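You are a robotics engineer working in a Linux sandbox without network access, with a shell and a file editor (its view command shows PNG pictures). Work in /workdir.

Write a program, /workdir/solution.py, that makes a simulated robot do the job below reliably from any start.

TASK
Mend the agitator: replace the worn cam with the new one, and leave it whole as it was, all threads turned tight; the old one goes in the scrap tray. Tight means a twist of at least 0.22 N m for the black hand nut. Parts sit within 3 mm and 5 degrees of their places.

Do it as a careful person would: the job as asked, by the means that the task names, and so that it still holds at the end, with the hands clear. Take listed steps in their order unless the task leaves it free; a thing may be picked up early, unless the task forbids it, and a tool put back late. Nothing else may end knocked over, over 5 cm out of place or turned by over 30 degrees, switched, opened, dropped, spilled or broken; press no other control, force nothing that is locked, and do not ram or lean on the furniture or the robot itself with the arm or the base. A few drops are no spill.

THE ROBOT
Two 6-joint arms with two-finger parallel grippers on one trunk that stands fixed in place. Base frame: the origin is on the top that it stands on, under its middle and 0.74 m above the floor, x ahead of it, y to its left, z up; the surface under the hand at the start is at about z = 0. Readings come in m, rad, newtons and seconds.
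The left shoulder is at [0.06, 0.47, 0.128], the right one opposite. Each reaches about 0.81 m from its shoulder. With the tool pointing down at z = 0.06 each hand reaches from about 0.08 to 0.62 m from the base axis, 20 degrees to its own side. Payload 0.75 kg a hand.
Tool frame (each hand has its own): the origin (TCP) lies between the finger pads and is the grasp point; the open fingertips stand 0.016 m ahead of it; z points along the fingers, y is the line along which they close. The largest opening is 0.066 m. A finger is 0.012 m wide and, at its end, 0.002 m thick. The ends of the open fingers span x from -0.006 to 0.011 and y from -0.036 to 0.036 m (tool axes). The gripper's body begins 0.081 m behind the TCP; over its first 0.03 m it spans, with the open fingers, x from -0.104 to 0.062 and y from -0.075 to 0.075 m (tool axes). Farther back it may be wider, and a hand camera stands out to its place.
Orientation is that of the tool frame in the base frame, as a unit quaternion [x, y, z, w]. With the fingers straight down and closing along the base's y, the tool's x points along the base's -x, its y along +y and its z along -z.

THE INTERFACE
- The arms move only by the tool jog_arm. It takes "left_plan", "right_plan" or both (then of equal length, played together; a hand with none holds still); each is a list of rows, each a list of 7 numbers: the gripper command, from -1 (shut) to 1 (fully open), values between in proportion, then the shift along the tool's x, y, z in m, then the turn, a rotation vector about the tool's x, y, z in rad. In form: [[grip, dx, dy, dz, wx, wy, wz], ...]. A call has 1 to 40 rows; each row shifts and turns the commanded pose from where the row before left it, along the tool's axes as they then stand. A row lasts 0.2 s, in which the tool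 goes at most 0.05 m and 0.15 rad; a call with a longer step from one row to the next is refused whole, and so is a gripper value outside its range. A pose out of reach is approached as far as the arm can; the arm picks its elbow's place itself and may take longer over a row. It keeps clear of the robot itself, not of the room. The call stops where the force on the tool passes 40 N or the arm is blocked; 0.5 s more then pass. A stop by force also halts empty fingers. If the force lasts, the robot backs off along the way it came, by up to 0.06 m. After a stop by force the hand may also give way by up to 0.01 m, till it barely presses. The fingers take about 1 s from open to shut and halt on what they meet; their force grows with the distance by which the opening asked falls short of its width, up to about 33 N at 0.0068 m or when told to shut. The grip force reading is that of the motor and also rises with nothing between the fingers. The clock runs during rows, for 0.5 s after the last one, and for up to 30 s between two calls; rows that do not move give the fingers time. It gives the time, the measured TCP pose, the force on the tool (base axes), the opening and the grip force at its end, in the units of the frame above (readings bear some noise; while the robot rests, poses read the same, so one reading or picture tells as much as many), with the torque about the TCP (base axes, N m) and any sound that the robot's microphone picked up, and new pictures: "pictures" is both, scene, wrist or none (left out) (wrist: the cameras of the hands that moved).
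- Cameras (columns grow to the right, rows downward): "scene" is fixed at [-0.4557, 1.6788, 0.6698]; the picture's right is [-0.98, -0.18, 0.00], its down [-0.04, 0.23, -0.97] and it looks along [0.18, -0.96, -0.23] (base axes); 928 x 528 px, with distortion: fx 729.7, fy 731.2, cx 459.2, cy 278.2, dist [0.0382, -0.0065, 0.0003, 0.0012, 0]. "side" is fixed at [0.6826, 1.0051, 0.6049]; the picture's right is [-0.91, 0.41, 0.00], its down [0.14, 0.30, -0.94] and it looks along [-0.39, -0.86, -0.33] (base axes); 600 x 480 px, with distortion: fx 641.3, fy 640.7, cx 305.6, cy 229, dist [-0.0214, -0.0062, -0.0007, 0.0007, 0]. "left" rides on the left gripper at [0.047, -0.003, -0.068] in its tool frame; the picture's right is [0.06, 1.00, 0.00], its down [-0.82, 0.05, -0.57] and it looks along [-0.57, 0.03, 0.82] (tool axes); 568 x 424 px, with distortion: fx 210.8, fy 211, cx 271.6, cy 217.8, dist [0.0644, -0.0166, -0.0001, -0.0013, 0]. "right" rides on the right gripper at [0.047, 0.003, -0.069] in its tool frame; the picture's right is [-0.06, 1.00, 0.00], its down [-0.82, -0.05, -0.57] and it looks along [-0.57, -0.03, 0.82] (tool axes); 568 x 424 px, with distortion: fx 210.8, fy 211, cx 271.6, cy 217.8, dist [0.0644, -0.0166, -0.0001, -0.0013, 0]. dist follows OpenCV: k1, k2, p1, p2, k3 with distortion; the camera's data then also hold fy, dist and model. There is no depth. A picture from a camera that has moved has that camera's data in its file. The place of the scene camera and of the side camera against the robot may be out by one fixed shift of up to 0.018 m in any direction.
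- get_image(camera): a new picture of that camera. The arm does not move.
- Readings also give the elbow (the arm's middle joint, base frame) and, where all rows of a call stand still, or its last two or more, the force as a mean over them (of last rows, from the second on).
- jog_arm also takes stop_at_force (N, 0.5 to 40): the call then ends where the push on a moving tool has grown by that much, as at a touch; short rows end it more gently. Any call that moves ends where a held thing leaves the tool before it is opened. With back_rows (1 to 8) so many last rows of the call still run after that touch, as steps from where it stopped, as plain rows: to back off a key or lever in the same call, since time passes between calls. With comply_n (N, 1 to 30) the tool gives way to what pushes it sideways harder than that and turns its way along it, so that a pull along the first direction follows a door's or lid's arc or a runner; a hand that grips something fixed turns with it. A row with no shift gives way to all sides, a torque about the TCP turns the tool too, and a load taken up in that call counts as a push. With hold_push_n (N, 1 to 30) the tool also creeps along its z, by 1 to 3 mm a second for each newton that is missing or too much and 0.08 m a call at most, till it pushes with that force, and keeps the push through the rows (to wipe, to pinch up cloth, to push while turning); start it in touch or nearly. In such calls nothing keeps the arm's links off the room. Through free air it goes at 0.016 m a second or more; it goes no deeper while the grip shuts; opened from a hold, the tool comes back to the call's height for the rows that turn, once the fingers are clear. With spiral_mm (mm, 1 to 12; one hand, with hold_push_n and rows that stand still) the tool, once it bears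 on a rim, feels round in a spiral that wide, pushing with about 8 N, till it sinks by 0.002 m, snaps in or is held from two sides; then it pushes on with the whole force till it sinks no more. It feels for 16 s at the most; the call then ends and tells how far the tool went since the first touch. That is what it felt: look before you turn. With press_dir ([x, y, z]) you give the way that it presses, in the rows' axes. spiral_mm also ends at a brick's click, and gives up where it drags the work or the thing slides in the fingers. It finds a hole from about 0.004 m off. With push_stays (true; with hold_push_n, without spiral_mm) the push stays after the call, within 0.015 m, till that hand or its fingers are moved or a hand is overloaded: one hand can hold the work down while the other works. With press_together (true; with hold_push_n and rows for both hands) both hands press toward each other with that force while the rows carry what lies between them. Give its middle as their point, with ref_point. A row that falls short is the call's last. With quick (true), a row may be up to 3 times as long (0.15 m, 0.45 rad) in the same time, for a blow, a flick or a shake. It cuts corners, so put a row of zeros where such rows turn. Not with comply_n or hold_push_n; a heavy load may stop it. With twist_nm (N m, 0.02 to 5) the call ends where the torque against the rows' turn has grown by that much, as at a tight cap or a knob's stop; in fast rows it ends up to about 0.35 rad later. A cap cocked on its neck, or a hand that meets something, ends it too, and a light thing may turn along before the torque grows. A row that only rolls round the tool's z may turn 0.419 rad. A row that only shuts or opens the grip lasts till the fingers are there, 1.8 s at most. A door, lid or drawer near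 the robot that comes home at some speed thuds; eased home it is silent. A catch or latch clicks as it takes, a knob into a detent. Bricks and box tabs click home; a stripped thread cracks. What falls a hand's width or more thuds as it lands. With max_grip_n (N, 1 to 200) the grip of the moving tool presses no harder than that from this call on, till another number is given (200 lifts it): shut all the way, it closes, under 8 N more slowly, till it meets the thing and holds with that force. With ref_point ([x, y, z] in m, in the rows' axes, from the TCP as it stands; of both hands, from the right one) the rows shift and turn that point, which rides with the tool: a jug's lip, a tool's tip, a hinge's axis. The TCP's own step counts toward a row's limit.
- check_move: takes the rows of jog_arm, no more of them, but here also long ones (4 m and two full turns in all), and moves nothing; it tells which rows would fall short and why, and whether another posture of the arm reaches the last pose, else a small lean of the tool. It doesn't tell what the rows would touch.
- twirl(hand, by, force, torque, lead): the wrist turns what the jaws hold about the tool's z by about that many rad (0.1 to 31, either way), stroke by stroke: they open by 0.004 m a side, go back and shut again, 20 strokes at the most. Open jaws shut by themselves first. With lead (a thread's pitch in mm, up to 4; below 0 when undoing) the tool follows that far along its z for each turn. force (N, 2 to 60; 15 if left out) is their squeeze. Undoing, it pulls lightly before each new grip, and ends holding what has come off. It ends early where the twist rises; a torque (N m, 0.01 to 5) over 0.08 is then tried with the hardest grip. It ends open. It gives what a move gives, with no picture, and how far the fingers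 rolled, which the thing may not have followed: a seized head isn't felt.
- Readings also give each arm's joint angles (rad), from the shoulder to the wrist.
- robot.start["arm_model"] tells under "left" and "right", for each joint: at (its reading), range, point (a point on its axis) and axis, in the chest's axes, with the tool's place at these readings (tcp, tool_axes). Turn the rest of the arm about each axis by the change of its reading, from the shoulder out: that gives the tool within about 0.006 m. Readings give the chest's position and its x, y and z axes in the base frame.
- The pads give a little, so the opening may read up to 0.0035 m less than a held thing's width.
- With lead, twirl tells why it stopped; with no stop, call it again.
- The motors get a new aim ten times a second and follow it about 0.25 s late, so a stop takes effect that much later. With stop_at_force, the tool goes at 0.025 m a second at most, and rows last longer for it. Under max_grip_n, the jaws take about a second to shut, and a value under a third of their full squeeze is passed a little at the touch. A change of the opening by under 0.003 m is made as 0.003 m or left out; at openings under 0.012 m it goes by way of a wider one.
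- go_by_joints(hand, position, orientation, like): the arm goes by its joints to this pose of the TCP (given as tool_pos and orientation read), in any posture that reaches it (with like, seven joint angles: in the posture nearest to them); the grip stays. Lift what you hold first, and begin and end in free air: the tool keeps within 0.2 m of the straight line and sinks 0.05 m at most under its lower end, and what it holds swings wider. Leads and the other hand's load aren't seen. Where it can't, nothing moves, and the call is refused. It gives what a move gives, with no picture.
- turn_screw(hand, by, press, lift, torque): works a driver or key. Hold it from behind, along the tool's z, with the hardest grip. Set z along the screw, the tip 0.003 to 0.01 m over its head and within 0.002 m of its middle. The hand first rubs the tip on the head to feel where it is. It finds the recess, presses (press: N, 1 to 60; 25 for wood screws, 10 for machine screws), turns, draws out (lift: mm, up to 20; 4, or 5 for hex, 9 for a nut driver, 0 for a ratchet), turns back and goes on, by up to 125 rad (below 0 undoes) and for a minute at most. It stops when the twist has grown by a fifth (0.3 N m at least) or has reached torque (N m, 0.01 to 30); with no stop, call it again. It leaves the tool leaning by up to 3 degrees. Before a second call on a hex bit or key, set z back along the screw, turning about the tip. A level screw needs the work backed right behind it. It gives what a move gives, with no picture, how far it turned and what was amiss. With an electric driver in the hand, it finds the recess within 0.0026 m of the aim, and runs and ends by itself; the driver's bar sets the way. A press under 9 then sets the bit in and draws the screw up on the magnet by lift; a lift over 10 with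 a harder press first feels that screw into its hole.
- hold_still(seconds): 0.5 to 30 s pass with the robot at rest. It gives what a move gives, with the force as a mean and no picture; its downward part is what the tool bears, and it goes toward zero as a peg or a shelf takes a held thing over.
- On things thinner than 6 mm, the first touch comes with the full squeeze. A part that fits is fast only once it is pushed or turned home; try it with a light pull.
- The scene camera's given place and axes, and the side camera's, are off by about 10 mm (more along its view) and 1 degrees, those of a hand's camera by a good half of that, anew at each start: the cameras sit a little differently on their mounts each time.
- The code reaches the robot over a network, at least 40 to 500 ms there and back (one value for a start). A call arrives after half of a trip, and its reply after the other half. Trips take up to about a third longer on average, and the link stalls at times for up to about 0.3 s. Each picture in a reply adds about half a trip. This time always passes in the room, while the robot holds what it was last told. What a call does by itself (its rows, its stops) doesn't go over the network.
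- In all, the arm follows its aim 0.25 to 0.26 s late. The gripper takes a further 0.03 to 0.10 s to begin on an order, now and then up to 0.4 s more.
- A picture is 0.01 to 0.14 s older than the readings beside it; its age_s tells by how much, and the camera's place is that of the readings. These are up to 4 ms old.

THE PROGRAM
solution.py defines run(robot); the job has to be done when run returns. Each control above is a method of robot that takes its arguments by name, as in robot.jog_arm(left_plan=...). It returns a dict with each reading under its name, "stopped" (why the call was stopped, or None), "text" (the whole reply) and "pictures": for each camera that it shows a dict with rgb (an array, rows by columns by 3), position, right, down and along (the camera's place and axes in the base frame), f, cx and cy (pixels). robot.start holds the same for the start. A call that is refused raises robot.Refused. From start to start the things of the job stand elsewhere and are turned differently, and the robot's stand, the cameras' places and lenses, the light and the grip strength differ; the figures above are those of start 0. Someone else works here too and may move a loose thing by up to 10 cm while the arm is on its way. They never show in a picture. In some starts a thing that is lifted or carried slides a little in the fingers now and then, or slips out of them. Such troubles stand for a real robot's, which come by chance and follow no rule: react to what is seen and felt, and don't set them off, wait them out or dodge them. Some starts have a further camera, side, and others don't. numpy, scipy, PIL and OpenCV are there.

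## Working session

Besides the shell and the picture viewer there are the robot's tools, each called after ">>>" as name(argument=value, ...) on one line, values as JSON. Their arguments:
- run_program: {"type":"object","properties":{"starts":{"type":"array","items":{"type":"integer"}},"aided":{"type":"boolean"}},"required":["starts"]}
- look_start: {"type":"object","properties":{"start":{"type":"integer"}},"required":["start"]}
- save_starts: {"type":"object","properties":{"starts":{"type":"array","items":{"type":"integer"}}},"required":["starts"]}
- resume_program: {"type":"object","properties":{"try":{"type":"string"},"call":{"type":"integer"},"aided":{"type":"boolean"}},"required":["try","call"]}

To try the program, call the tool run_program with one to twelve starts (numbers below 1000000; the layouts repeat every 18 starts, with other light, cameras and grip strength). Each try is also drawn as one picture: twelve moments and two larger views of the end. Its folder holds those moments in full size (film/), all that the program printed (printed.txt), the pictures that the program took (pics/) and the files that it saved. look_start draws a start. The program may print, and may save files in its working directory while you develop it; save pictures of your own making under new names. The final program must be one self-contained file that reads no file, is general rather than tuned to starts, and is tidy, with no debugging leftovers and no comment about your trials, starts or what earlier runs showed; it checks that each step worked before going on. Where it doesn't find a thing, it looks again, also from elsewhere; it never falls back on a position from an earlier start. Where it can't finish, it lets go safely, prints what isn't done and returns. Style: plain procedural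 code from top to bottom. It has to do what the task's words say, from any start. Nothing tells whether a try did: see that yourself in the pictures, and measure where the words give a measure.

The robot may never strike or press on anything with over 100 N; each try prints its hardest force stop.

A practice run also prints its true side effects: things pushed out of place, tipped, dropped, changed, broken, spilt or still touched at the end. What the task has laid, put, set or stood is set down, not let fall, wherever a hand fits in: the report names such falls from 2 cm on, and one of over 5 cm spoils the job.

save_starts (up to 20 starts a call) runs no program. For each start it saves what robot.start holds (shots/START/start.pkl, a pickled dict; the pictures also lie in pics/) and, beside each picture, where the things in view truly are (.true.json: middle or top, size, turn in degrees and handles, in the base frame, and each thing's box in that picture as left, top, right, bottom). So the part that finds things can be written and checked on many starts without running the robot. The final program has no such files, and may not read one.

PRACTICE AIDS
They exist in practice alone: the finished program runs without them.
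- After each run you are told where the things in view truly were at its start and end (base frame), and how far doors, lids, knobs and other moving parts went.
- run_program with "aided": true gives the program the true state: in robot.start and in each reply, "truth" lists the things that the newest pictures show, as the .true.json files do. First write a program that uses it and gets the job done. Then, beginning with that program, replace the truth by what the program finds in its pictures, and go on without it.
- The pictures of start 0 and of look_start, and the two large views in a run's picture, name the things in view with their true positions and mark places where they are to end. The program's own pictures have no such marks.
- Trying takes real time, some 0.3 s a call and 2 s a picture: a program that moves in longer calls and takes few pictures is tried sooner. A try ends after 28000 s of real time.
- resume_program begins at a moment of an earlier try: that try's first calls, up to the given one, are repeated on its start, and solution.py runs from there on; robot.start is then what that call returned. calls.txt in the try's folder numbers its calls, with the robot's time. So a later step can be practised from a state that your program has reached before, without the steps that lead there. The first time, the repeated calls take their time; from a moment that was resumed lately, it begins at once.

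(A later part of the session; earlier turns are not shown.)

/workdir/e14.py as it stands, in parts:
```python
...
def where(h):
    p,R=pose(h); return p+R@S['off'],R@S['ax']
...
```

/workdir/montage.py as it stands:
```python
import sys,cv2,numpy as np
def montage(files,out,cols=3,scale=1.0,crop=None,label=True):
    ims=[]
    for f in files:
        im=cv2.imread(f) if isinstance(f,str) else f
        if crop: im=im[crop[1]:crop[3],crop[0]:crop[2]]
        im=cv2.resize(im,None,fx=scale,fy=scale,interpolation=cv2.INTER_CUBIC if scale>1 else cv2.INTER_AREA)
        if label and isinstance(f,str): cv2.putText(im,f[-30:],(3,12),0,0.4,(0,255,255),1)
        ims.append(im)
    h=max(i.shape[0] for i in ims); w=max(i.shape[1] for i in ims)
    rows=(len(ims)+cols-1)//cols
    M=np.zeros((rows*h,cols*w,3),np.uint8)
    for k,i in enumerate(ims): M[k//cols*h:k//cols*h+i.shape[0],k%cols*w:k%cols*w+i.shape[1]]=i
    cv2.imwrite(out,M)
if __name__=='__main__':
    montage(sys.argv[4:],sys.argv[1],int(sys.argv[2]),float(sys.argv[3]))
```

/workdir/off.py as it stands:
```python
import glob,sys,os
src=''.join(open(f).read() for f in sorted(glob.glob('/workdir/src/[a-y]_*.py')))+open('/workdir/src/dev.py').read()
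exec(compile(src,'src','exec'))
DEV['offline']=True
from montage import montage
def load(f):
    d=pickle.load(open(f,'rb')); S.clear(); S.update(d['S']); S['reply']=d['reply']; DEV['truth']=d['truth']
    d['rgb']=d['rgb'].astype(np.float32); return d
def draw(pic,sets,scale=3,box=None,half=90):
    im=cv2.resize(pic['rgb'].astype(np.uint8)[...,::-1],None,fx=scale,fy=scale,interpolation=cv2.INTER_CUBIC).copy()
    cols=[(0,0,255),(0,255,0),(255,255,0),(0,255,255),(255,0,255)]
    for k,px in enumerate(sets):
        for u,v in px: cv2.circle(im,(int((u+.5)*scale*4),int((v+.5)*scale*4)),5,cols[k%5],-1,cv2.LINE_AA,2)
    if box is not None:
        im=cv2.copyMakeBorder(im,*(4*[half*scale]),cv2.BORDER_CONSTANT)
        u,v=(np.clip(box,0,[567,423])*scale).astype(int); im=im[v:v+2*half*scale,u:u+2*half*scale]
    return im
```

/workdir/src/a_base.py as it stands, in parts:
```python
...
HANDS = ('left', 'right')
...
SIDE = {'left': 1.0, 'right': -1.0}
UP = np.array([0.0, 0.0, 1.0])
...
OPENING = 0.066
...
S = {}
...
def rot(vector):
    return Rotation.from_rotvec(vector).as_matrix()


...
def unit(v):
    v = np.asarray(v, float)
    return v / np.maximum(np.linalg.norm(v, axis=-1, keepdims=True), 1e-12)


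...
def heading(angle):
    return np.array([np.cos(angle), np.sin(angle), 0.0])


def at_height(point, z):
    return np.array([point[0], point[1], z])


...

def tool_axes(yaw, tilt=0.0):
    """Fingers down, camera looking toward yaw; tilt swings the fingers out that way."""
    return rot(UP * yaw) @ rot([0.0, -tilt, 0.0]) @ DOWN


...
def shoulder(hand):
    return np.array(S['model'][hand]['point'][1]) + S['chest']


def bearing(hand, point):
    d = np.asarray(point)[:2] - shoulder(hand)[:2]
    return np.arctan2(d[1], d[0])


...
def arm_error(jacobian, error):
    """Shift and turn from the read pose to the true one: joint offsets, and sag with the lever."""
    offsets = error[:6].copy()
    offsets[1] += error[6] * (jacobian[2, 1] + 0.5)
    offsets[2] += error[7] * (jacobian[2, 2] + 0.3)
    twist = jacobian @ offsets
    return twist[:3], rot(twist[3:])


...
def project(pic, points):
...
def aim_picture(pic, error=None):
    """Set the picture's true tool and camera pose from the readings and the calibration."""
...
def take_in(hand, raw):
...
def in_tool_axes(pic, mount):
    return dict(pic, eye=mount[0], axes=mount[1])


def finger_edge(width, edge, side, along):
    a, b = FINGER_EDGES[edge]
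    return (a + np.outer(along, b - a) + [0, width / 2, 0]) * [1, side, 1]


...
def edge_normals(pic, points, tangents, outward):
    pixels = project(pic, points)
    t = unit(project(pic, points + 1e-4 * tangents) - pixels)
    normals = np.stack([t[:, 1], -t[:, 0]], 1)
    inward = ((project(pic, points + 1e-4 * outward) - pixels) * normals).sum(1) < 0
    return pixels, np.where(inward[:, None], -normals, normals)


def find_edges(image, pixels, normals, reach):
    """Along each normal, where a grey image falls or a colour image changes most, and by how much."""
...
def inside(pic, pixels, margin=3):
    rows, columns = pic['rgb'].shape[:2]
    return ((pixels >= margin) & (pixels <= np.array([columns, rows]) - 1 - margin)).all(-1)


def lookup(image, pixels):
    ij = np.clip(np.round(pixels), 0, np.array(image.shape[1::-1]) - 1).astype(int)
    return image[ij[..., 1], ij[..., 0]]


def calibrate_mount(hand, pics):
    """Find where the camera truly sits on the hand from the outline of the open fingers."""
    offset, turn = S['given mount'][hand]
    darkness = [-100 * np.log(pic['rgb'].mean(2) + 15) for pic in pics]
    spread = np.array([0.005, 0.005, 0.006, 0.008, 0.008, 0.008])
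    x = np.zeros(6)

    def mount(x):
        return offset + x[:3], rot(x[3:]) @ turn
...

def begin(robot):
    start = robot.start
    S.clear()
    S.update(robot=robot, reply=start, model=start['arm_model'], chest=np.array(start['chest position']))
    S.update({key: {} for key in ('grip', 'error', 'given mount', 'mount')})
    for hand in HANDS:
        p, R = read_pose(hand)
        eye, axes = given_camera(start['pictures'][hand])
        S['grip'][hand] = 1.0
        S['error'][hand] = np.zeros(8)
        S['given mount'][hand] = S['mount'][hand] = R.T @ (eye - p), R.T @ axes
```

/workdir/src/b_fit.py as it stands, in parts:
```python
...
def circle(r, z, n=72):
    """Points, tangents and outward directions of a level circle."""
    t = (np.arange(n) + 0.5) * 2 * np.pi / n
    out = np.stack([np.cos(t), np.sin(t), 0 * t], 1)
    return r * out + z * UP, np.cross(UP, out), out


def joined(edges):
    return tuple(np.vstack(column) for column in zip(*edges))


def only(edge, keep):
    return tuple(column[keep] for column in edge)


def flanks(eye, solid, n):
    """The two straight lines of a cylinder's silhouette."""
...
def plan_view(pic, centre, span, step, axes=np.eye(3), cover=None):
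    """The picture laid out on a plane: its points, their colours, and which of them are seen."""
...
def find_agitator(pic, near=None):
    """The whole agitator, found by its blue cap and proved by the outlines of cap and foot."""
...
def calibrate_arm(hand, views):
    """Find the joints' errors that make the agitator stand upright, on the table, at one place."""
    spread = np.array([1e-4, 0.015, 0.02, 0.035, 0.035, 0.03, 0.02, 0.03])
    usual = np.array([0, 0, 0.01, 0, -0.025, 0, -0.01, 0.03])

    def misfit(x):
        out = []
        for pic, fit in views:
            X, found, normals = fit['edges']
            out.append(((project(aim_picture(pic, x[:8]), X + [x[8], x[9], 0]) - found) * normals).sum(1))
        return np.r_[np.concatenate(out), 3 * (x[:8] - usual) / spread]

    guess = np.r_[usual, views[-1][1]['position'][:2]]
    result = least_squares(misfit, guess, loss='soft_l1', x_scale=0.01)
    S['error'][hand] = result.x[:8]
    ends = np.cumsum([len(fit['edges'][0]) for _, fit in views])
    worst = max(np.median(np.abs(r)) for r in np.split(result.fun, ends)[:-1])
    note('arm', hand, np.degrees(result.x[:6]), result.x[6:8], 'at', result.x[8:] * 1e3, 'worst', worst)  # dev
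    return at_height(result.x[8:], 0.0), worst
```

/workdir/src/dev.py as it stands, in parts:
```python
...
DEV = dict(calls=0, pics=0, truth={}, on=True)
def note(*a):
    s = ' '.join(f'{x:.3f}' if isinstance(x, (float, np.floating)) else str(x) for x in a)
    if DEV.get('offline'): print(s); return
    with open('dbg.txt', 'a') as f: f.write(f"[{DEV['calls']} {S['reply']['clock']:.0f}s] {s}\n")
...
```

View /workdir/v/a.png

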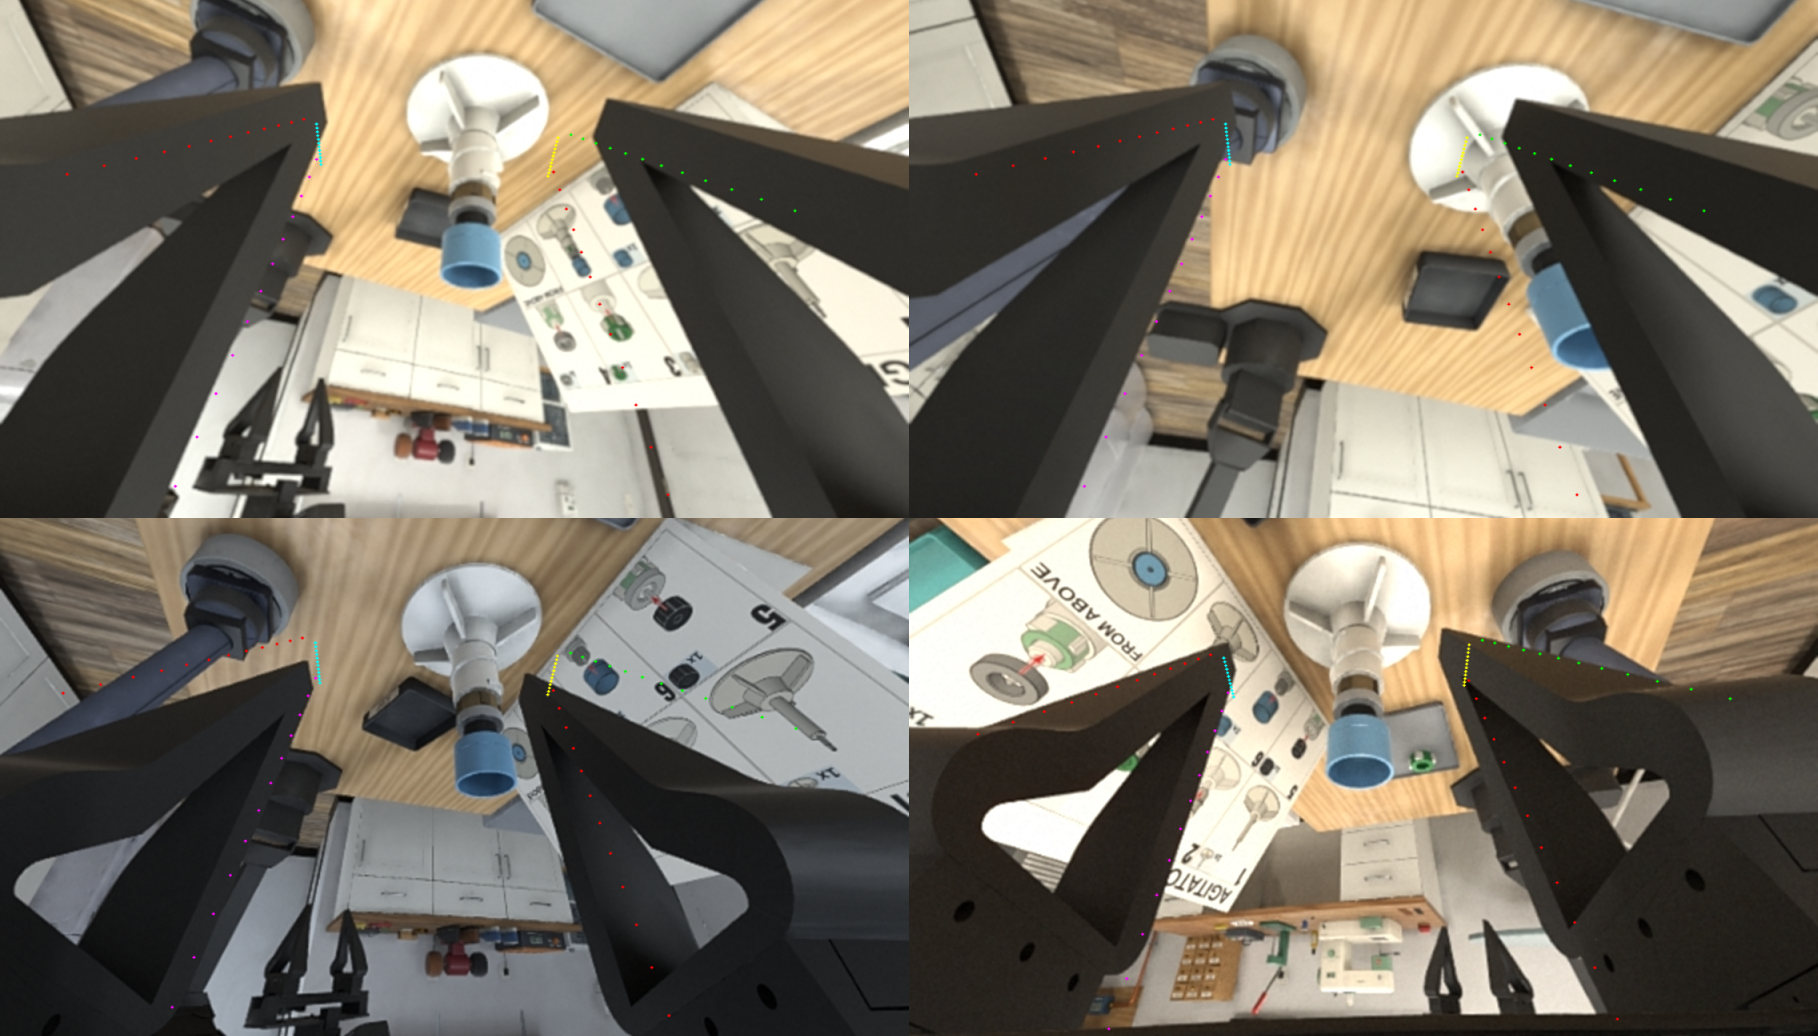

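```bash
cd /workdir && python3 - <<'EOF'
s=open('src/a_base.py').read()
old=s[s.index("def calibrate_mount(hand, pics):"):s.index("def begin(robot):")]
new='''def finger_outline(width):
    """Points on the fingers' outline, with its direction and the way out of the finger."""
    pieces = []
    for side in (-1, 1):
        for edge, along in enumerate((np.linspace(0.08, 1, 22), np.linspace(0.25, 0.75, 5), np.linspace(0.05, 1, 30))):
            X = finger_edge(width, edge, side, along)
            pieces.append((X, 0 * X + unit(X[-1] - X[0]), 0 * X + ([1, 0, 0.3] if edge == 0 else [0, -side, 0])))
    return joined(pieces)


def calibrate_mount(hand, pics):
    """Find where the camera truly sits on the hand from the outline of the open fingers."""
    offset, turn = S['given mount'][hand]
    darkness = [-100 * np.log(pic['rgb'].mean(2) + 15) for pic in pics]
    spread = np.array([0.005, 0.005, 0.006, 0.008, 0.008, 0.008])
    points, tangents, outward = finger_outline(OPENING)

    def view(x):
        return in_tool_axes(pics[0], (offset + x[:3], rot(x[3:]) @ turn))

    def misfit(x):
        return np.r_[((project(view(x), X) - found) * normals).sum(1), 0.3 * x / spread]

    always_dark = cv2.blur(np.min(darkness, 0), (3, 3))
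    grid = np.mgrid[-24:25:2, -24:25:2, -30:31:3].reshape(3, -1, 1).transpose(1, 2, 0) / 1000
    within, without = (lookup(always_dark, project(view(np.zeros(6)), (points + depth * outward)[::2] - grid))
                       for depth in (-0.0015, 0.0015))
    x = np.r_[grid[np.argmax(np.minimum(within - without, 80).sum(1)), 0], 0, 0, 0]
    for reach in (12, 8, 4, 2):
        pixels, across = edge_normals(view(x), points, tangents, outward)
        seen = []
        for image in darkness:
            edges, strength = find_edges(image, pixels, across, reach)
            seen.append(only((points, edges, across), (strength > 25) & inside(pics[0], edges)))
        X, found, normals = joined(seen)
        fit = least_squares(misfit, x, loss='cauchy', f_scale=max(0.3, reach / 6), x_scale=spread)
        x = fit.x
    note('mount', hand, x[:3] * 1e3, np.degrees(x[3:]), np.median(np.abs(fit.fun)), len(X) / len(pics))  # dev
    if np.median(np.abs(fit.fun)) > 0.5 or len(X) < 65 * len(pics):
        return False
    S['mount'][hand] = view(x)['eye'], view(x)['axes']
    return True


'''
s=s.replace(old,new)
s=s.replace('''def tool_axes(yaw''','''def joined(edges):
    return tuple(np.vstack(column) for column in zip(*edges))


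def only(edge, keep):
    return tuple(column[keep] for column in edge)


def tool_axes(yaw''')
open('src/a_base.py','w').write(s)
s=open('src/b_fit.py').read()
s=s.replace('''def joined(edges):
    return tuple(np.vstack(column) for column in zip(*edges))


def only(edge, keep):
    return tuple(column[keep] for column in edge)


''','')
open('src/b_fit.py','w').write(s)
EOF
cat > t2.py <<'EOF'
exec(open('off.py').read())
for st in (3,4,5,11,13,7):
  for n in (1,11):
    f=f'runs/017_start{st}/p{n:03d}.pkl'
    if not os.path.exists(f): continue
    pic=load(f); hand=pic['hand']
    t=time.time(); print(st,calibrate_mount(hand,S['open pics'][hand][:1]+[pic]),time.time()-t)
class R: pass
for st in range(18):
    r=R(); r.start=pickle.load(open(f'shots/{st}/start.pkl','rb')); begin(r)
    for h in HANDS: print(st,end=' '); calibrate_mount(h,[take_in(h,r.start['pictures'][h])])
EOF
python3 t2.py
```

```text
mount left [-11.92  -5.31   7.36] [-0.1  -0.2   0.22] 0.088 96.000
3 True 0.1708533763885498
mount left [-0.74 -2.33 -8.27] [-0.7  -0.26 -0.12] 0.086 104.500
4 True 0.13850903511047363
mount right [-1.81 -1.12  2.66] [-0.33  0.82  0.57] 0.119 105.500
4 True 0.14614391326904297
mount left [-3.19  3.81 -2.36] [-0.6  -0.07 -0.21] 0.102 106.500
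5 True 0.11139059066772461
mount right [-4.74 -4.05  5.88] [0.81 0.17 0.14] 0.147 101.000
5 True 0.1629624366760254
mount left [0.56 4.04 2.02] [-0.02  0.4  -0.18] 0.078 107.000
11 True 0.125748872756958
mount right [  5.36   3.81 -14.65] [-0.16 -1.05  0.66] 0.077 103.500
11 True 0.10809588432312012
mount left [11.55  3.12 -7.13] [-0.85 -0.09 -0.62] 0.086 104.000
13 True 0.11427450180053711
mount right [-2.07  1.22  2.63] [ 0.31  0.05 -0.02] 0.088 104.500
13 True 0.14204621315002441
mount left [-7.93  0.7  -1.54] [-0.38 -0.17 -0.03] 0.102 100.500
7 True 0.11465096473693848
mount right [ 3.37 -6.27 -3.05] [ 0.39 -0.23  0.37] 0.147 105.000
7 True 0.14484572410583496
0 mount left [-3.11 -3.89  6.08] [0.59 0.5  0.33] 0.103 108.000
0 mount right [-0.22  1.66 -3.82] [-0.1   0.43 -0.36] 0.076 114.000
1 mount left [ 2.74 -1.61 -0.81] [-0.01  0.27 -0.29] 0.065 114.000
1 mount right [ 2.81  1.63 -5.2 ] [ 0.5  -0.21 -0.33] 0.053 114.000
2 mount left [ 3.83 -0.31 -5.  ] [-0.82 -0.37  0.3 ] 0.106 114.000
2 mount right [-2.58 -1.42 -8.3 ] [ 0.92  0.02 -0.01] 0.068 111.000
3 mount left [-11.88  -5.29   7.36] [-0.1  -0.23  0.23] 0.075 105.000
3 mount right [-10.43  10.22  -1.55] [ 0.49 -0.38  0.18] 0.079 108.000
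4 mount left [-0.73 -2.27 -8.34] [-0.72 -0.26 -0.08] 0.075 113.000
4 mount right [-1.8  -1.33  2.65] [-0.37  0.82  0.47] 0.070 110.000
5 mount left [-3.17  3.8  -2.47] [-0.66 -0.07 -0.19] 0.091 113.000
5 mount right [-4.79 -4.3   5.9 ] [0.73 0.2  0.03] 0.115 107.000
6 mount left [ 6.42  1.62 -7.98] [-0.18 -0.44  0.2 ] 0.051 114.000
6 mount right [ 4.63  2.45 -9.26] [ 0.35 -0.41  0.54] 0.086 108.000
7 mount left [-7.89  0.8  -1.59] [-0.33 -0.19 -0.01] 0.079 111.000
7 mount right [ 3.34 -6.24 -3.09] [ 0.45 -0.19  0.36] 0.099 113.000
8 mount left [ 7.39 -6.13 -3.25] [-0.91  0.5  -0.23] 0.075 113.000
8 mount right [-2.03  2.95  3.2 ] [ 0.23 -0.23 -0.  ] 0.094 104.000
9 mount left [-0.37 -3.82 -1.97] [-0.33  0.24 -0.6 ] 0.086 113.000
9 mount right [2.71 2.05 8.79] [0.33 0.26 0.79] 0.093 106.000
10 mount left [-3.13  1.3  -4.6 ] [-0.59  0.04 -0.38] 0.092 114.000
10 mount right [-2.56  1.55  6.2 ] [ 0.08 -0.11  0.03] 0.109 109.000
11 mount left [0.57 4.14 2.02] [ 0.02  0.39 -0.14] 0.060 113.000
11 mount right [  5.39   3.59 -14.78] [-0.24 -1.04  0.58] 0.063 106.000
12 mount left [-1.38  1.16 -0.14] [0.22 0.01 0.22] 0.092 105.000
12 mount right [ 0.46 -3.95  4.56] [0.41 0.12 0.1 ] 0.084 103.000
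13 mount left [11.57  3.08 -7.13] [-0.88 -0.1  -0.62] 0.090 114.000
13 mount right [-2.07  1.13  2.58] [ 0.29  0.08 -0.06] 0.074 109.000
14 mount left [10.63  3.43 -8.1 ] [-0.2  -0.23 -0.01] 0.074 113.000
14 mount right [ 1.81 -4.97 -9.57] [-0.6  -0.23 -0.11] 0.093 114.000
15 mount left [-3.86 -1.03  5.47] [-0.34  0.24 -0.56] 0.101 107.000
15 mount right [ 3.84 -0.67  0.38] [ 0.01 -0.37  0.5 ] 0.123 112.000
16 mount left [  7.05   0.2  -10.54] [ 0.16 -0.63 -0.26] 0.066 109.000
16 mount right [-6.01 -3.14  0.15] [ 0.58 -0.33  0.16] 0.067 113.000
17 mount left [-2.89 -6.39  2.56] [ 0.1   0.09 -0.66] 0.080 112.000
17 mount right [1.42 5.59 4.56] [-0.05  0.7   0.11] 0.114 105.000
```

```bash
cd /workdir && cat > t3.py <<'EOF'
exec(open('off.py').read())
DEV['offline']=True
data=[]
for st in (4,5,11,13,7):
  for n in (2,12):
    last=load(f'runs/017_start{st}/p{n+4:03d}.pkl'); Sl=dict(S); hand=last['hand']
    views=[]
    for k in range(4):
        pic=pickle.load(open(f'runs/017_start{st}/p{n+k:03d}.pkl','rb')); pic['rgb']=pic['rgb'].astype(np.float32)
        aim_picture(pic)
        A=np.array(DEV['truth']['agitator base']['centre']) if 'agitator base' in DEV['truth'] else None
        fit=find_agitator(pic); views.append((pic,fit))
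    m0=S['mount'][hand]
    spread = np.array([1e-4, 0.015, 0.02, 0.035, 0.035, 0.03, 0.02, 0.03]); usual = np.array([0, 0, 0.01, 0, -0.025, 0, -0.01, 0.03])
    for free in (1e-6,1):
        def misfit(x):
            S['mount'][hand]=(m0[0]+x[10:13],rot(x[13:16])@m0[1])
            out=[]
            for pic,fit in views:
                X,found,normals=fit['edges']
                out.append(((project(aim_picture(pic,x[:8]),X+[x[8],x[9],0])-found)*normals).sum(1))
            return np.r_[np.concatenate(out),1*(x[:8]-usual)/spread,x[10:13]/(0.004*free),x[13:]/(0.01*free)]
        r=least_squares(misfit,np.r_[usual,views[-1][1]['position'][:2],np.zeros(6)],loss='soft_l1',x_scale=0.01)
        ends=np.cumsum([len(f['edges'][0]) for _,f in views]); x=r.x
        print(st,hand,np.degrees(x[:6]),x[6:8],x[8:10]*1e3,x[10:13]*1e3,np.degrees(x[13:]),np.array([np.median(np.abs(q)) for q in np.split(r.fun,ends)[:-1]]))
    print('   single-view tilts',[np.degrees(f['axes'][:2,2]) for _,f in views],np.array([f['position'][2]*1e3 for _,f in views]),A)
EOF
python3 t3.py
```

```text
Traceback (most recent call last):
  File "/workdir/t3.py", line 23, in <module>
    r=least_squares(misfit,np.r_[usual,views[-1][1]['position'][:2],np.zeros(6)],loss='soft_l1',x_scale=0.01)
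  File "/workdir/t3.py", line 20, in misfit
    X,found,normals=fit['edges']
                    ~~~^^^^^^^^^
TypeError: 'NoneType' object is not subscriptable
```

```bash
cd /workdir && sed -i "s/fit=find_agitator(pic); views.append((pic,fit))/fit=find_agitator(pic,at_height(A,0)); views+=[(pic,fit)] if fit else []/" t3.py && python3 t3.py
```

```text
4 left [-0.   -0.85  1.27 -2.12  0.04 -1.01] [-0.04  0.  ] [191.   -82.07] [ 0. -0. -0.] [ 0. -0.  0.] [0.19 0.2  0.32 0.33]
4 left [ 0.   -0.77  1.66 -2.17 -0.22 -0.93] [-0.04  0.07] [189.25 -76.73] [ 5.7  -0.42 -2.99] [ 0.07 -0.11  0.1 ] [0.2  0.19 0.29 0.24]
   single-view tilts [array([-0.12,  0.48]), array([ 0.13, -0.28]), array([-0.06,  0.52]), array([ 0.1 , -0.31])] [-0.11  0.01 -0.05  0.83] [ 0.18 -0.09  0.1 ]
4 right [-0.    0.38 -1.36 -1.94  0.79 -2.43] [ 0.03 -0.04] [189.2  -88.94] [-0.  0. -0.] [-0. -0. -0.] [0.28 0.41 0.28 0.22]
4 right [-0.    0.72 -0.78 -2.27  0.56 -2.18] [0.01 0.02] [170.89 -91.48] [ 7.88 16.79 -3.66] [-0.42 -0.41 -0.23] [0.22 0.21 0.2  0.17]
   single-view tilts [array([-0.14, -0.01]), array([0.19, 1.  ]), array([-0.06,  0.2 ]), array([-0.12, -0.11])] [-0.66  0.08  0.15  0.13] [ 0.18 -0.09  0.1 ]
5 left [-0.   -1.17  1.55  0.92 -2.24 -0.79] [-0.03  0.  ] [ 182.46 -113.28] [ 0. -0. -0.] [ 0. -0.  0.] [0.19 0.18 0.24 0.19]
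5 left [-0.   -0.98  1.54  0.88 -2.02 -0.71] [-0.02  0.03] [ 179.38 -112.29] [ 1.36 -2.73 -1.37] [ 0.06 -0.34  0.09] [0.2  0.18 0.24 0.2 ]
   single-view tilts [array([-0.09,  0.25]), array([ 0.02, -0.23]), array([-0.01, -0.01]), array([ 0.05, -0.11])] [-0.52 -0.04  0.44 -0.07] [ 0.18 -0.12  0.1 ]
5 right [-0.    0.29 -1.84  2.04  1.25 -2.42] [ 0.04 -0.04] [ 176.38 -108.42] [-0.  0. -0.] [-0. -0. -0.] [0.4  0.6  0.47 0.29]
5 right [ 0.    0.25 -1.21  1.09  0.96 -2.13] [0.03 0.02] [ 159.16 -109.  ] [ 4.85 17.52 -2.86] [-1.16 -0.2  -0.22] [0.16 0.32 0.25 0.16]
   single-view tilts [array([-0.28, -0.04]), array([0.07, 0.57]), array([-0.2 ,  0.32]), array([-0.17, -0.  ])] [-0.79  0.11 -0.15 -0.  ] [ 0.18 -0.12  0.1 ]
11 left [ 0.   -1.39  1.57 -2.23  1.11  0.7 ] [-0.02 -0.03] [203.32 -43.11] [-0. -0. -0.] [ 0. -0.  0.] [0.34 0.64 0.42 0.4 ]
11 left [ 0.    0.3   1.22 -2.7   0.78  0.9 ] [0.03 0.1 ] [198.65 -39.07] [ 10.33  -4.1  -11.78] [ 0.62 -0.81 -0.1 ] [0.28 0.52 0.39 0.28]
   single-view tilts [array([-0.28,  0.59]), array([ 0.08, -1.19]), array([-0.34,  0.63]), array([-0.29,  0.32])] [0.35 0.46 0.2  2.16] [ 0.2  -0.05  0.1 ]
11 right [ 0.    0.14 -1.07 -1.77  1.46 -0.87] [ 0.05 -0.05] [205.51 -48.37] [-0.  0. -0.] [-0. -0. -0.] [0.27 0.31 0.23 0.28]
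11 right [ 0.    0.1   0.42 -1.91  0.77 -0.74] [0.01 0.03] [191.74 -51.92] [ 3.87 11.79 -5.55] [-0.18 -0.08 -0.13] [0.26 0.18 0.22 0.2 ]
   single-view tilts [array([-0.21, -0.35]), array([0.09, 0.32]), array([-0.08, -0.06]), array([-0.16, -0.42])] [-0.13 -0.32  0.24  1.14] [ 0.2  -0.05  0.1 ]
13 left [-0.   -0.62  1.04  0.22 -3.23 -2.51] [-0.02 -0.01] [269.07  26.64] [-0. -0. -0.] [-0. -0.  0.] [0.27 0.39 0.37 0.33]
13 left [-0.    0.08  0.69  0.41 -2.08 -2.23] [-0.01  0.01] [257.42  20.48] [ -1.76 -12.99  -1.83] [-0.26 -1.24  0.23] [0.2  0.2  0.35 0.23]
   single-view tilts [array([-0.23,  0.68]), array([-0.02,  0.23]), array([0.07, 0.11]), array([-0.04,  0.32])] [-0.21 -0.17  0.41  1.05] [0.26 0.03 0.1 ]
13 right [ 0.   -0.86  0.14  0.28  1.52  1.89] [-0.01 -0.03] [254.94  24.63] [ 0. -0. -0.] [-0. -0.  0.] [0.34 0.76 0.63 0.5 ]
13 right [ 0.   -0.74  0.92 -0.28  1.24  1.72] [-0.01  0.09] [266.76   9.79] [  9.24 -16.13  -4.47] [-0.89 -0.55  0.28] [0.16 0.19 0.32 0.25]
   single-view tilts [array([-0.33, -0.01]), array([-0.16,  0.96]), array([-0.27,  0.45]), array([-0.36,  0.07])] [-0.66  0.23 -0.22  1.28] [0.26 0.03 0.1 ]
7 left [-0.   -0.53 -0.38  0.57  0.27  0.29] [-0.02 -0.09] [172.17   5.15] [-0. -0. -0.] [ 0.  0. -0.] [0.42 0.99 0.53 0.32]
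7 left [-0.    0.81 -1.26  0.05  0.49  0.37] [ 0.03 -0.07] [174.9    1.36] [-1.11  1.53 -5.88] [ 0.76 -0.41 -0.06] [0.31 0.43 0.29 0.31]
   single-view tilts [array([-0.41,  0.55]), array([-0.6 ,  1.42]), array([-0.42,  0.63]), array([-0.4,  0.5])] [0.45 0.05 0.58 2.  ] [0.17 0.01 0.1 ]
7 right [-0.   -0.54  0.34 -2.02  0.33  0.56] [-0.01 -0.03] [177.57   4.02] [-0.  0. -0.] [-0. -0. -0.] [0.3  0.42 0.33 0.22]
7 right [-0.    0.54 -0.17 -2.28 -0.01  0.68] [0.02 0.03] [168.29   3.5 ] [ 6.74  9.38 -5.85] [-0.3  -0.07  0.02] [0.28 0.2  0.27 0.15]
   single-view tilts [array([-0.21, -0.51]), array([-0.05,  0.1 ]), array([-0.11, -0.12]), array([-0.1 , -0.25])] [ 0.01 -0.03  0.21  1.2 ] [0.17 0.01 0.1 ]
```

```bash
cd /workdir && cat > t3.py <<'EOF'
exec(open('off.py').read())
DEV['offline']=True
names=['bx','by','bz','tx','ty','tz','rx','ry','j3','up','fore','sag5','sag4']
def aim2(pic,e,ex):
    hand=pic['hand']; J=pic['jacobian']
    e=e.copy(); e[4]+=ex[11]*J[2,4]/0.2; e[3]+=ex[12]*J[2,3]/0.2
    shift,turn=arm_error(J,e); p,R=pic['read'][0]+shift,turn@pic['read'][1]
    sh=shoulder(hand); el=np.array(pic['reply'][hand+'_elbow'])
    T=rot(unit(el-sh)*ex[8]); p=el+T@(p-el); R=T@R
    p=p+unit(el-sh)*ex[9]*.2+unit(p-.2*R[:,2]-el)*ex[10]*.2
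    b=bearing(hand,p)
    T=rot(heading(b)*ex[0]+heading(b+np.pi/2)*ex[1]); p=sh+T@(p-sh)+UP*ex[2]*.2; R=T@R
    p=p+R@ex[3:6]*.2; R=R@rot([ex[6],ex[7],0])
    pic['eye'],pic['axes']=p+R@S['mount'][hand][0],R@S['mount'][hand][1]; return pic
tab=[]
for st in (4,5,11,13,7):
  for n in (2,12):
    last=load(f'runs/017_start{st}/p{n+4:03d}.pkl'); hand=last['hand']
    views=[]
    for k in range(4):
        pic=pickle.load(open(f'runs/017_start{st}/p{n+k:03d}.pkl','rb')); pic['rgb']=pic['rgb'].astype(np.float32)
        aim_picture(pic)
        A=np.array(DEV['truth']['agitator base']['centre'])
        fit=find_agitator(pic,at_height(A,0)); views+=[(pic,fit)] if fit else []
    spread = np.array([1e-4, 0.025, 0.025, 0.035, 0.035, 0.03, 0.02, 0.03]); usual = np.array([0, 0, 0.01, 0, -0.025, 0, -0.01, 0.03])
    row=[]
    for free in [-1]+list(range(len(names))):
        def misfit(x):
            ex=np.zeros(len(names)+1); ex[free]=x[10]
            out=[]
            for pic,fit in views:
                X,found,normals=fit['edges']
                out.append(((project(aim2(pic,x[:8],ex),X+[x[8],x[9],0])-found)*normals).sum(1))
            return np.r_[np.concatenate(out),1*(x[:8]-usual)/spread,x[10]/0.03]
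        r=least_squares(misfit,np.r_[usual,views[-1][1]['position'][:2],0],loss='soft_l1',x_scale=0.01)
        row.append(f'{r.cost:4.0f}({np.degrees(r.x[10]):4.1f})')
    print(f'{st:2d}{hand[0]}',*row)
print('   '+' '*11+' '.join(f'{n:10s}' for n in names))
EOF
python3 t3.py
```

```text
 4l   75( 0.0)   75(-0.0)   75(-0.1)   74( 0.5)   73( 0.8)   75(-0.4)   75(-0.1)   75( 0.0)   73(-0.7)   74(-0.0)   71( 0.5)   72(-1.4)   74( 0.5)   74( 0.5)
 4r   72( 0.0)   59( 0.3)   58( 7.6)   71( 0.5)   72(-0.4)   67( 5.6)   69(-0.5)   59(-0.4)   72( 0.0)   66(-0.3)   62( 0.6)   70( 1.2)   72(-0.3)   68( 3.1)
 5l   46( 0.0)   46(-0.0)   46(-0.4)   46(-0.0)   46( 0.2)   46(-1.8)   46(-0.1)   46( 0.1)   46(-0.3)   46(-0.0)   45( 0.4)   45( 0.5)   46( 0.1)   46( 0.7)
 5r  142( 0.0)   72( 0.9)  140( 6.3)  134( 1.6)  142(-0.1)  136( 9.6)  131(-1.1)   64(-1.2)  142( 0.4)  100(-0.8)  127( 0.9)  141( 0.7)  142( 0.5)  110(-15.7)
11l  190( 0.0)  160(-0.5)  168(12.6)  172( 2.7)  185(-1.6)  190(-0.3)  160(-2.0)  159( 0.5)  187( 1.0)  180(-0.4)  139( 1.9)  185(-1.5)  158(-3.1)  189( 0.5)
11r   80( 0.0)   79( 0.1)   55( 9.5)   53( 1.9)   57(-2.5)   68(11.7)   52(-1.2)   79(-0.1)   60( 2.2)   79(-0.2)   43( 0.9)   79(-0.9)   74(-1.6)   80( 0.1)
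13l   84( 0.0)   76( 0.3)   64(-8.5)   68( 1.5)   68(-1.8)   76(-8.0)   67(-1.0)   79(-0.2)   72( 1.7)   75( 0.6)   63( 0.7)   82(-1.0)   81(-0.8)   84(-1.4)
13r  179( 0.0)   80( 0.8)  142(-11.9)  179( 0.2)  172( 1.6)  174(-7.5)  178(-0.3)   87(-0.9)  178(-0.6)  125( 0.9)  175( 0.5)  178( 0.6)  177(-0.7)  176(-41.2)
 7l  207( 0.0)  147(-0.7)  179(11.6)  145( 2.9)  145(-3.7)  207(-1.0)  140(-1.9)  151( 0.8)  149( 3.6)  194(-0.7)  136( 1.3)  180(-3.7)  179(-3.3)  207( 0.4)
 7r   75( 0.0)   72( 0.2)   65( 9.4)   63( 1.3)   64(-1.5)   64(10.3)   61(-0.8)   71(-0.2)   68( 1.2)   75(-0.0)   54( 0.7)   71(-1.4)   67(-1.4)   75( 0.4)
              bx         by         bz         tx         ty         tz         rx         ry         j3         up         fore       sag5       sag4      
```

```bash
cd /workdir && python3 - <<'EOF'
s=open('src/a_base.py').read()
s=s.replace('''    """Shift and turn from the read pose to the true one: joint offsets, and sag with the lever."""''','''    """Shift and turn from the read pose to the true one: joint offsets, sag, and the hand's length and skew."""''')
s=s.replace('''    return twist[:3], rot(twist[3:])
''','''    pitch, along = jacobian[3:, 4], jacobian[3:, 5]
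    return twist[:3] + error[8] * along, rot(twist[3:] + error[9] * np.cross(pitch, along))
''')
s=s.replace("S['error'][hand] = np.zeros(8)","S['error'][hand] = np.zeros(10)")
open('src/a_base.py','w').write(s)
s=open('src/b_fit.py').read()
s=s.replace("0.03, 0.02, 0.03])\n    usual = np.array([0, 0, 0.01, 0, -0.025, 0, -0.01, 0.03])","0.03, 0.02, 0.03, 0.004, 0.012])\n    usual = np.array([0, 0, 0.005, 0, 0, 0, 0, 0.01, 0, 0])")
s=s.replace("aim_picture(pic, x[:8]), X + [x[8], x[9], 0])","aim_picture(pic, x[:-2]), X + [*x[-2:], 0])")
s=s.replace("3 * (x[:8] - usual)","2 * (x[:-2] - usual)").replace("S['error'][hand] = result.x[:8]","S['error'][hand] = result.x[:-2]")
s=s.replace("result.x[6:8], 'at', result.x[8:] * 1e3","result.x[6:8], result.x[8] * 1e3, np.degrees(result.x[9]), 'at', result.x[-2:] * 1e3").replace("at_height(result.x[8:], 0.0)","at_height(result.x[-2:], 0.0)")
open('src/b_fit.py','w').write(s)
s=open('off.py').read()
s=s.replace("d['rgb']=d['rgb'].astype(np.float32); return d","S['error']={h:np.r_[e,np.zeros(10-len(e))] for h,e in S['error'].items()}\n    d['rgb']=d['rgb'].astype(np.float32); return d")
open('off.py','w').write(s)
EOF
cat > t3.py <<'EOF'
exec(open('off.py').read())
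for st in (4,5,11,13,7):
  for n in (2,12):
    last=load(f'runs/017_start{st}/p{n+4:03d}.pkl'); hand=last['hand']
    views=[]
    for k in range(4):
        pic=pickle.load(open(f'runs/017_start{st}/p{n+k:03d}.pkl','rb')); pic['rgb']=pic['rgb'].astype(np.float32)
        aim_picture(pic)
        A=np.array(DEV['truth']['agitator base']['centre'])
        fit=find_agitator(pic,at_height(A,0)); views+=[(pic,fit)] if fit else []
    P,w=calibrate_arm(hand,views)
    fs=[find_agitator(pic,P) for pic,_ in views]
    print('   single-view tilts',np.array([np.degrees(f['axes'][:2,2]) for f in fs]).ravel(),np.array([f['position'][2]*1e3 for f in fs]),A*1e3)
ims=[]
for st in (4,5,11,13,7):
    for n in (7,8,9,10):
        pic=load(f'runs/017_start{st}/p{n:03d}.pkl'); T=np.array(DEV['truth']['new cam']['centre'])
        ims.append(draw(pic,[],scale=2,box=project(pic,T),half=80))
montage(ims,'v/a.png',4,1)
EOF
python3 t3.py
```

```text
arm left [-0.   -0.56  1.   -2.14  0.03 -0.98] [-0.03  0.  ] 0.941 -0.025 at [191.37 -83.09] worst 0.314
   single-view tilts [-0.1   0.4   0.16 -0.34 -0.04  0.46  0.12 -0.37] [-0.29  0.02 -0.12  0.72] [185. -90.  96.]
arm right [-0.    0.03 -0.39 -2.28  0.37 -2.3 ] [ 0.02 -0.01] -2.362 -0.415 at [189.44 -91.92] worst 0.261
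   single-view tilts [-0.06  0.01  0.25  0.9   0.04  0.19 -0.02 -0.05] [-0.95  0.18  0.14  0.22] [185. -90.  96.]
arm left [-0.   -0.86  1.26  0.88 -2.23 -0.79] [-0.02  0.  ] 1.012 -0.056 at [ 182.71 -114.23] worst 0.227
   single-view tilts [-0.05  0.17  0.05 -0.29  0.02 -0.06  0.08 -0.15] [-0.73 -0.04  0.36 -0.09] [ 180. -115.   96.]
arm right [ 0.    0.03 -0.91  1.1   0.85 -2.25] [ 0.01 -0.02] -2.253 -1.139 at [ 178.21 -111.83] worst 0.313
   single-view tilts [-0.07 -0.11  0.15  0.41  0.    0.25  0.05  0.01] [-1.    0.2  -0.08  0.11] [ 180. -115.   96.]
arm left [-0.    0.17  0.49 -2.67  0.8   1.09] [ 0.03 -0.02] 7.375 -0.589 at [206.38 -47.64] worst 0.505
   single-view tilts [ 0.    0.06  0.5  -1.58 -0.03  0.32 -0.01  0.14] [-1.28  0.47  0.02  1.22] [204. -49.  96.]
arm right [-0.   -0.16  0.44 -1.87  0.86 -0.83] [0.02 0.01] -4.344 -0.137 at [204.25 -53.31] worst 0.265
   single-view tilts [-0.09 -0.05  0.14  0.36  0.03  0.17 -0.   -0.04] [-0.98 -0.02 -0.11  0.56] [204. -49.  96.]
arm left [-0.    0.06  0.58  0.35 -3.28 -2.56] [0.   0.01] 3.170 0.211 at [269.62  24.81] worst 0.377
   single-view tilts [-0.14  0.3   0.06 -0.1   0.13 -0.2   0.01  0.01] [-0.91 -0.06  0.12  0.26] [260.  25.  96.]
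arm right [ 0.   -0.55 -0.06 -0.34  1.45  2.07] [ 0.   -0.02] -1.277 -0.956 at [256.56  25.08] worst 0.363
   single-view tilts [ 0.03 -0.04  0.17  0.91  0.07  0.36 -0.   -0.07] [-0.99  0.24 -0.27  1.02] [260.  25.  96.]
arm left [ 0.    0.61 -0.96  0.05  0.03  0.44] [ 0.02 -0.07] 5.948 -0.762 at [173.96   2.53] worst 0.459
   single-view tilts [ 0.01 -0.11 -0.21  0.87 -0.04  0.16 -0.04  0.08] [-0.95  0.16  0.08  0.68] [173.   8.  96.]
arm right [-0.    0.08 -0.03 -2.22  0.25  0.72] [ 0.01 -0.01] -3.015 -0.239 at [178.74   5.33] worst 0.305
   single-view tilts [-0.1  -0.16  0.12  0.4   0.02  0.15  0.   -0.02] [-0.76  0.05 -0.02  0.49] [173.   8.  96.]
```

View /workdir/v/a.png

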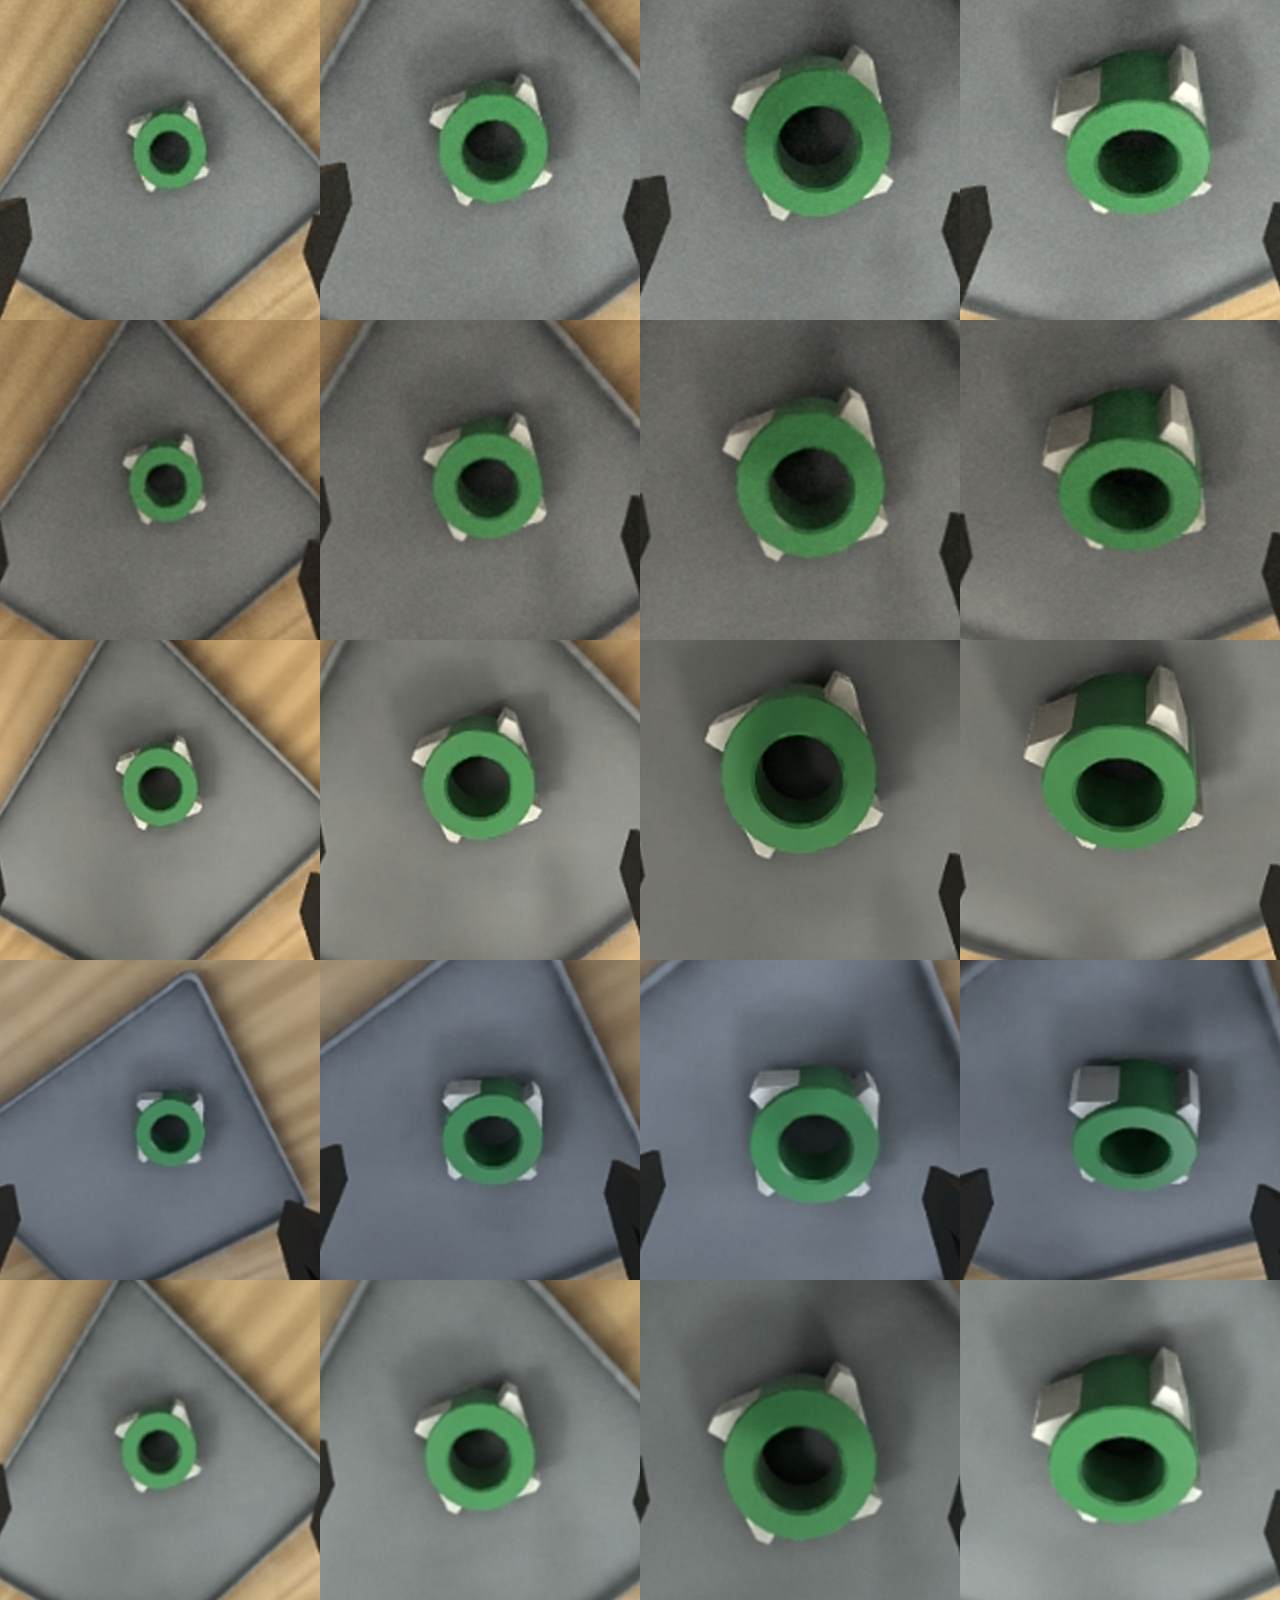

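```bash
cd /workdir && cat > t3.py <<'EOF'
exec(open('off.py').read())
ims=[]
for st in (4,5,11,13,7):
    for n in (6,16,17):
        pic=load(f'runs/017_start{st}/p{n:03d}.pkl')
        pts,col,seen=plan_view(pic,np.array([0.15,0.25*SIDE[pic['hand']],0]),0.35,0.002)
        im=(col*np.where(seen,1,0.3)[...,None]).astype(np.uint8)[...,::-1]
        im=np.ascontiguousarray(im.transpose(1,0,2)[::-1,::-1])
        for x in np.arange(-.2,.51,.1):
            for y in np.arange(-.6,.61,.1):
                cv2.circle(im,(int(175-(y-0.25*SIDE[pic['hand']])/.002),int(175-(x-.15)/.002)),1 if abs(x)+abs(y)>.01 else 4,(0,0,255),-1)
        ims.append(im)
ims=[ims[3*i+j] for j in range(3) for i in range(5)]
montage(ims,'v/a.png',5,1)
EOF
python3 t3.py
```

```text
(no output)
```

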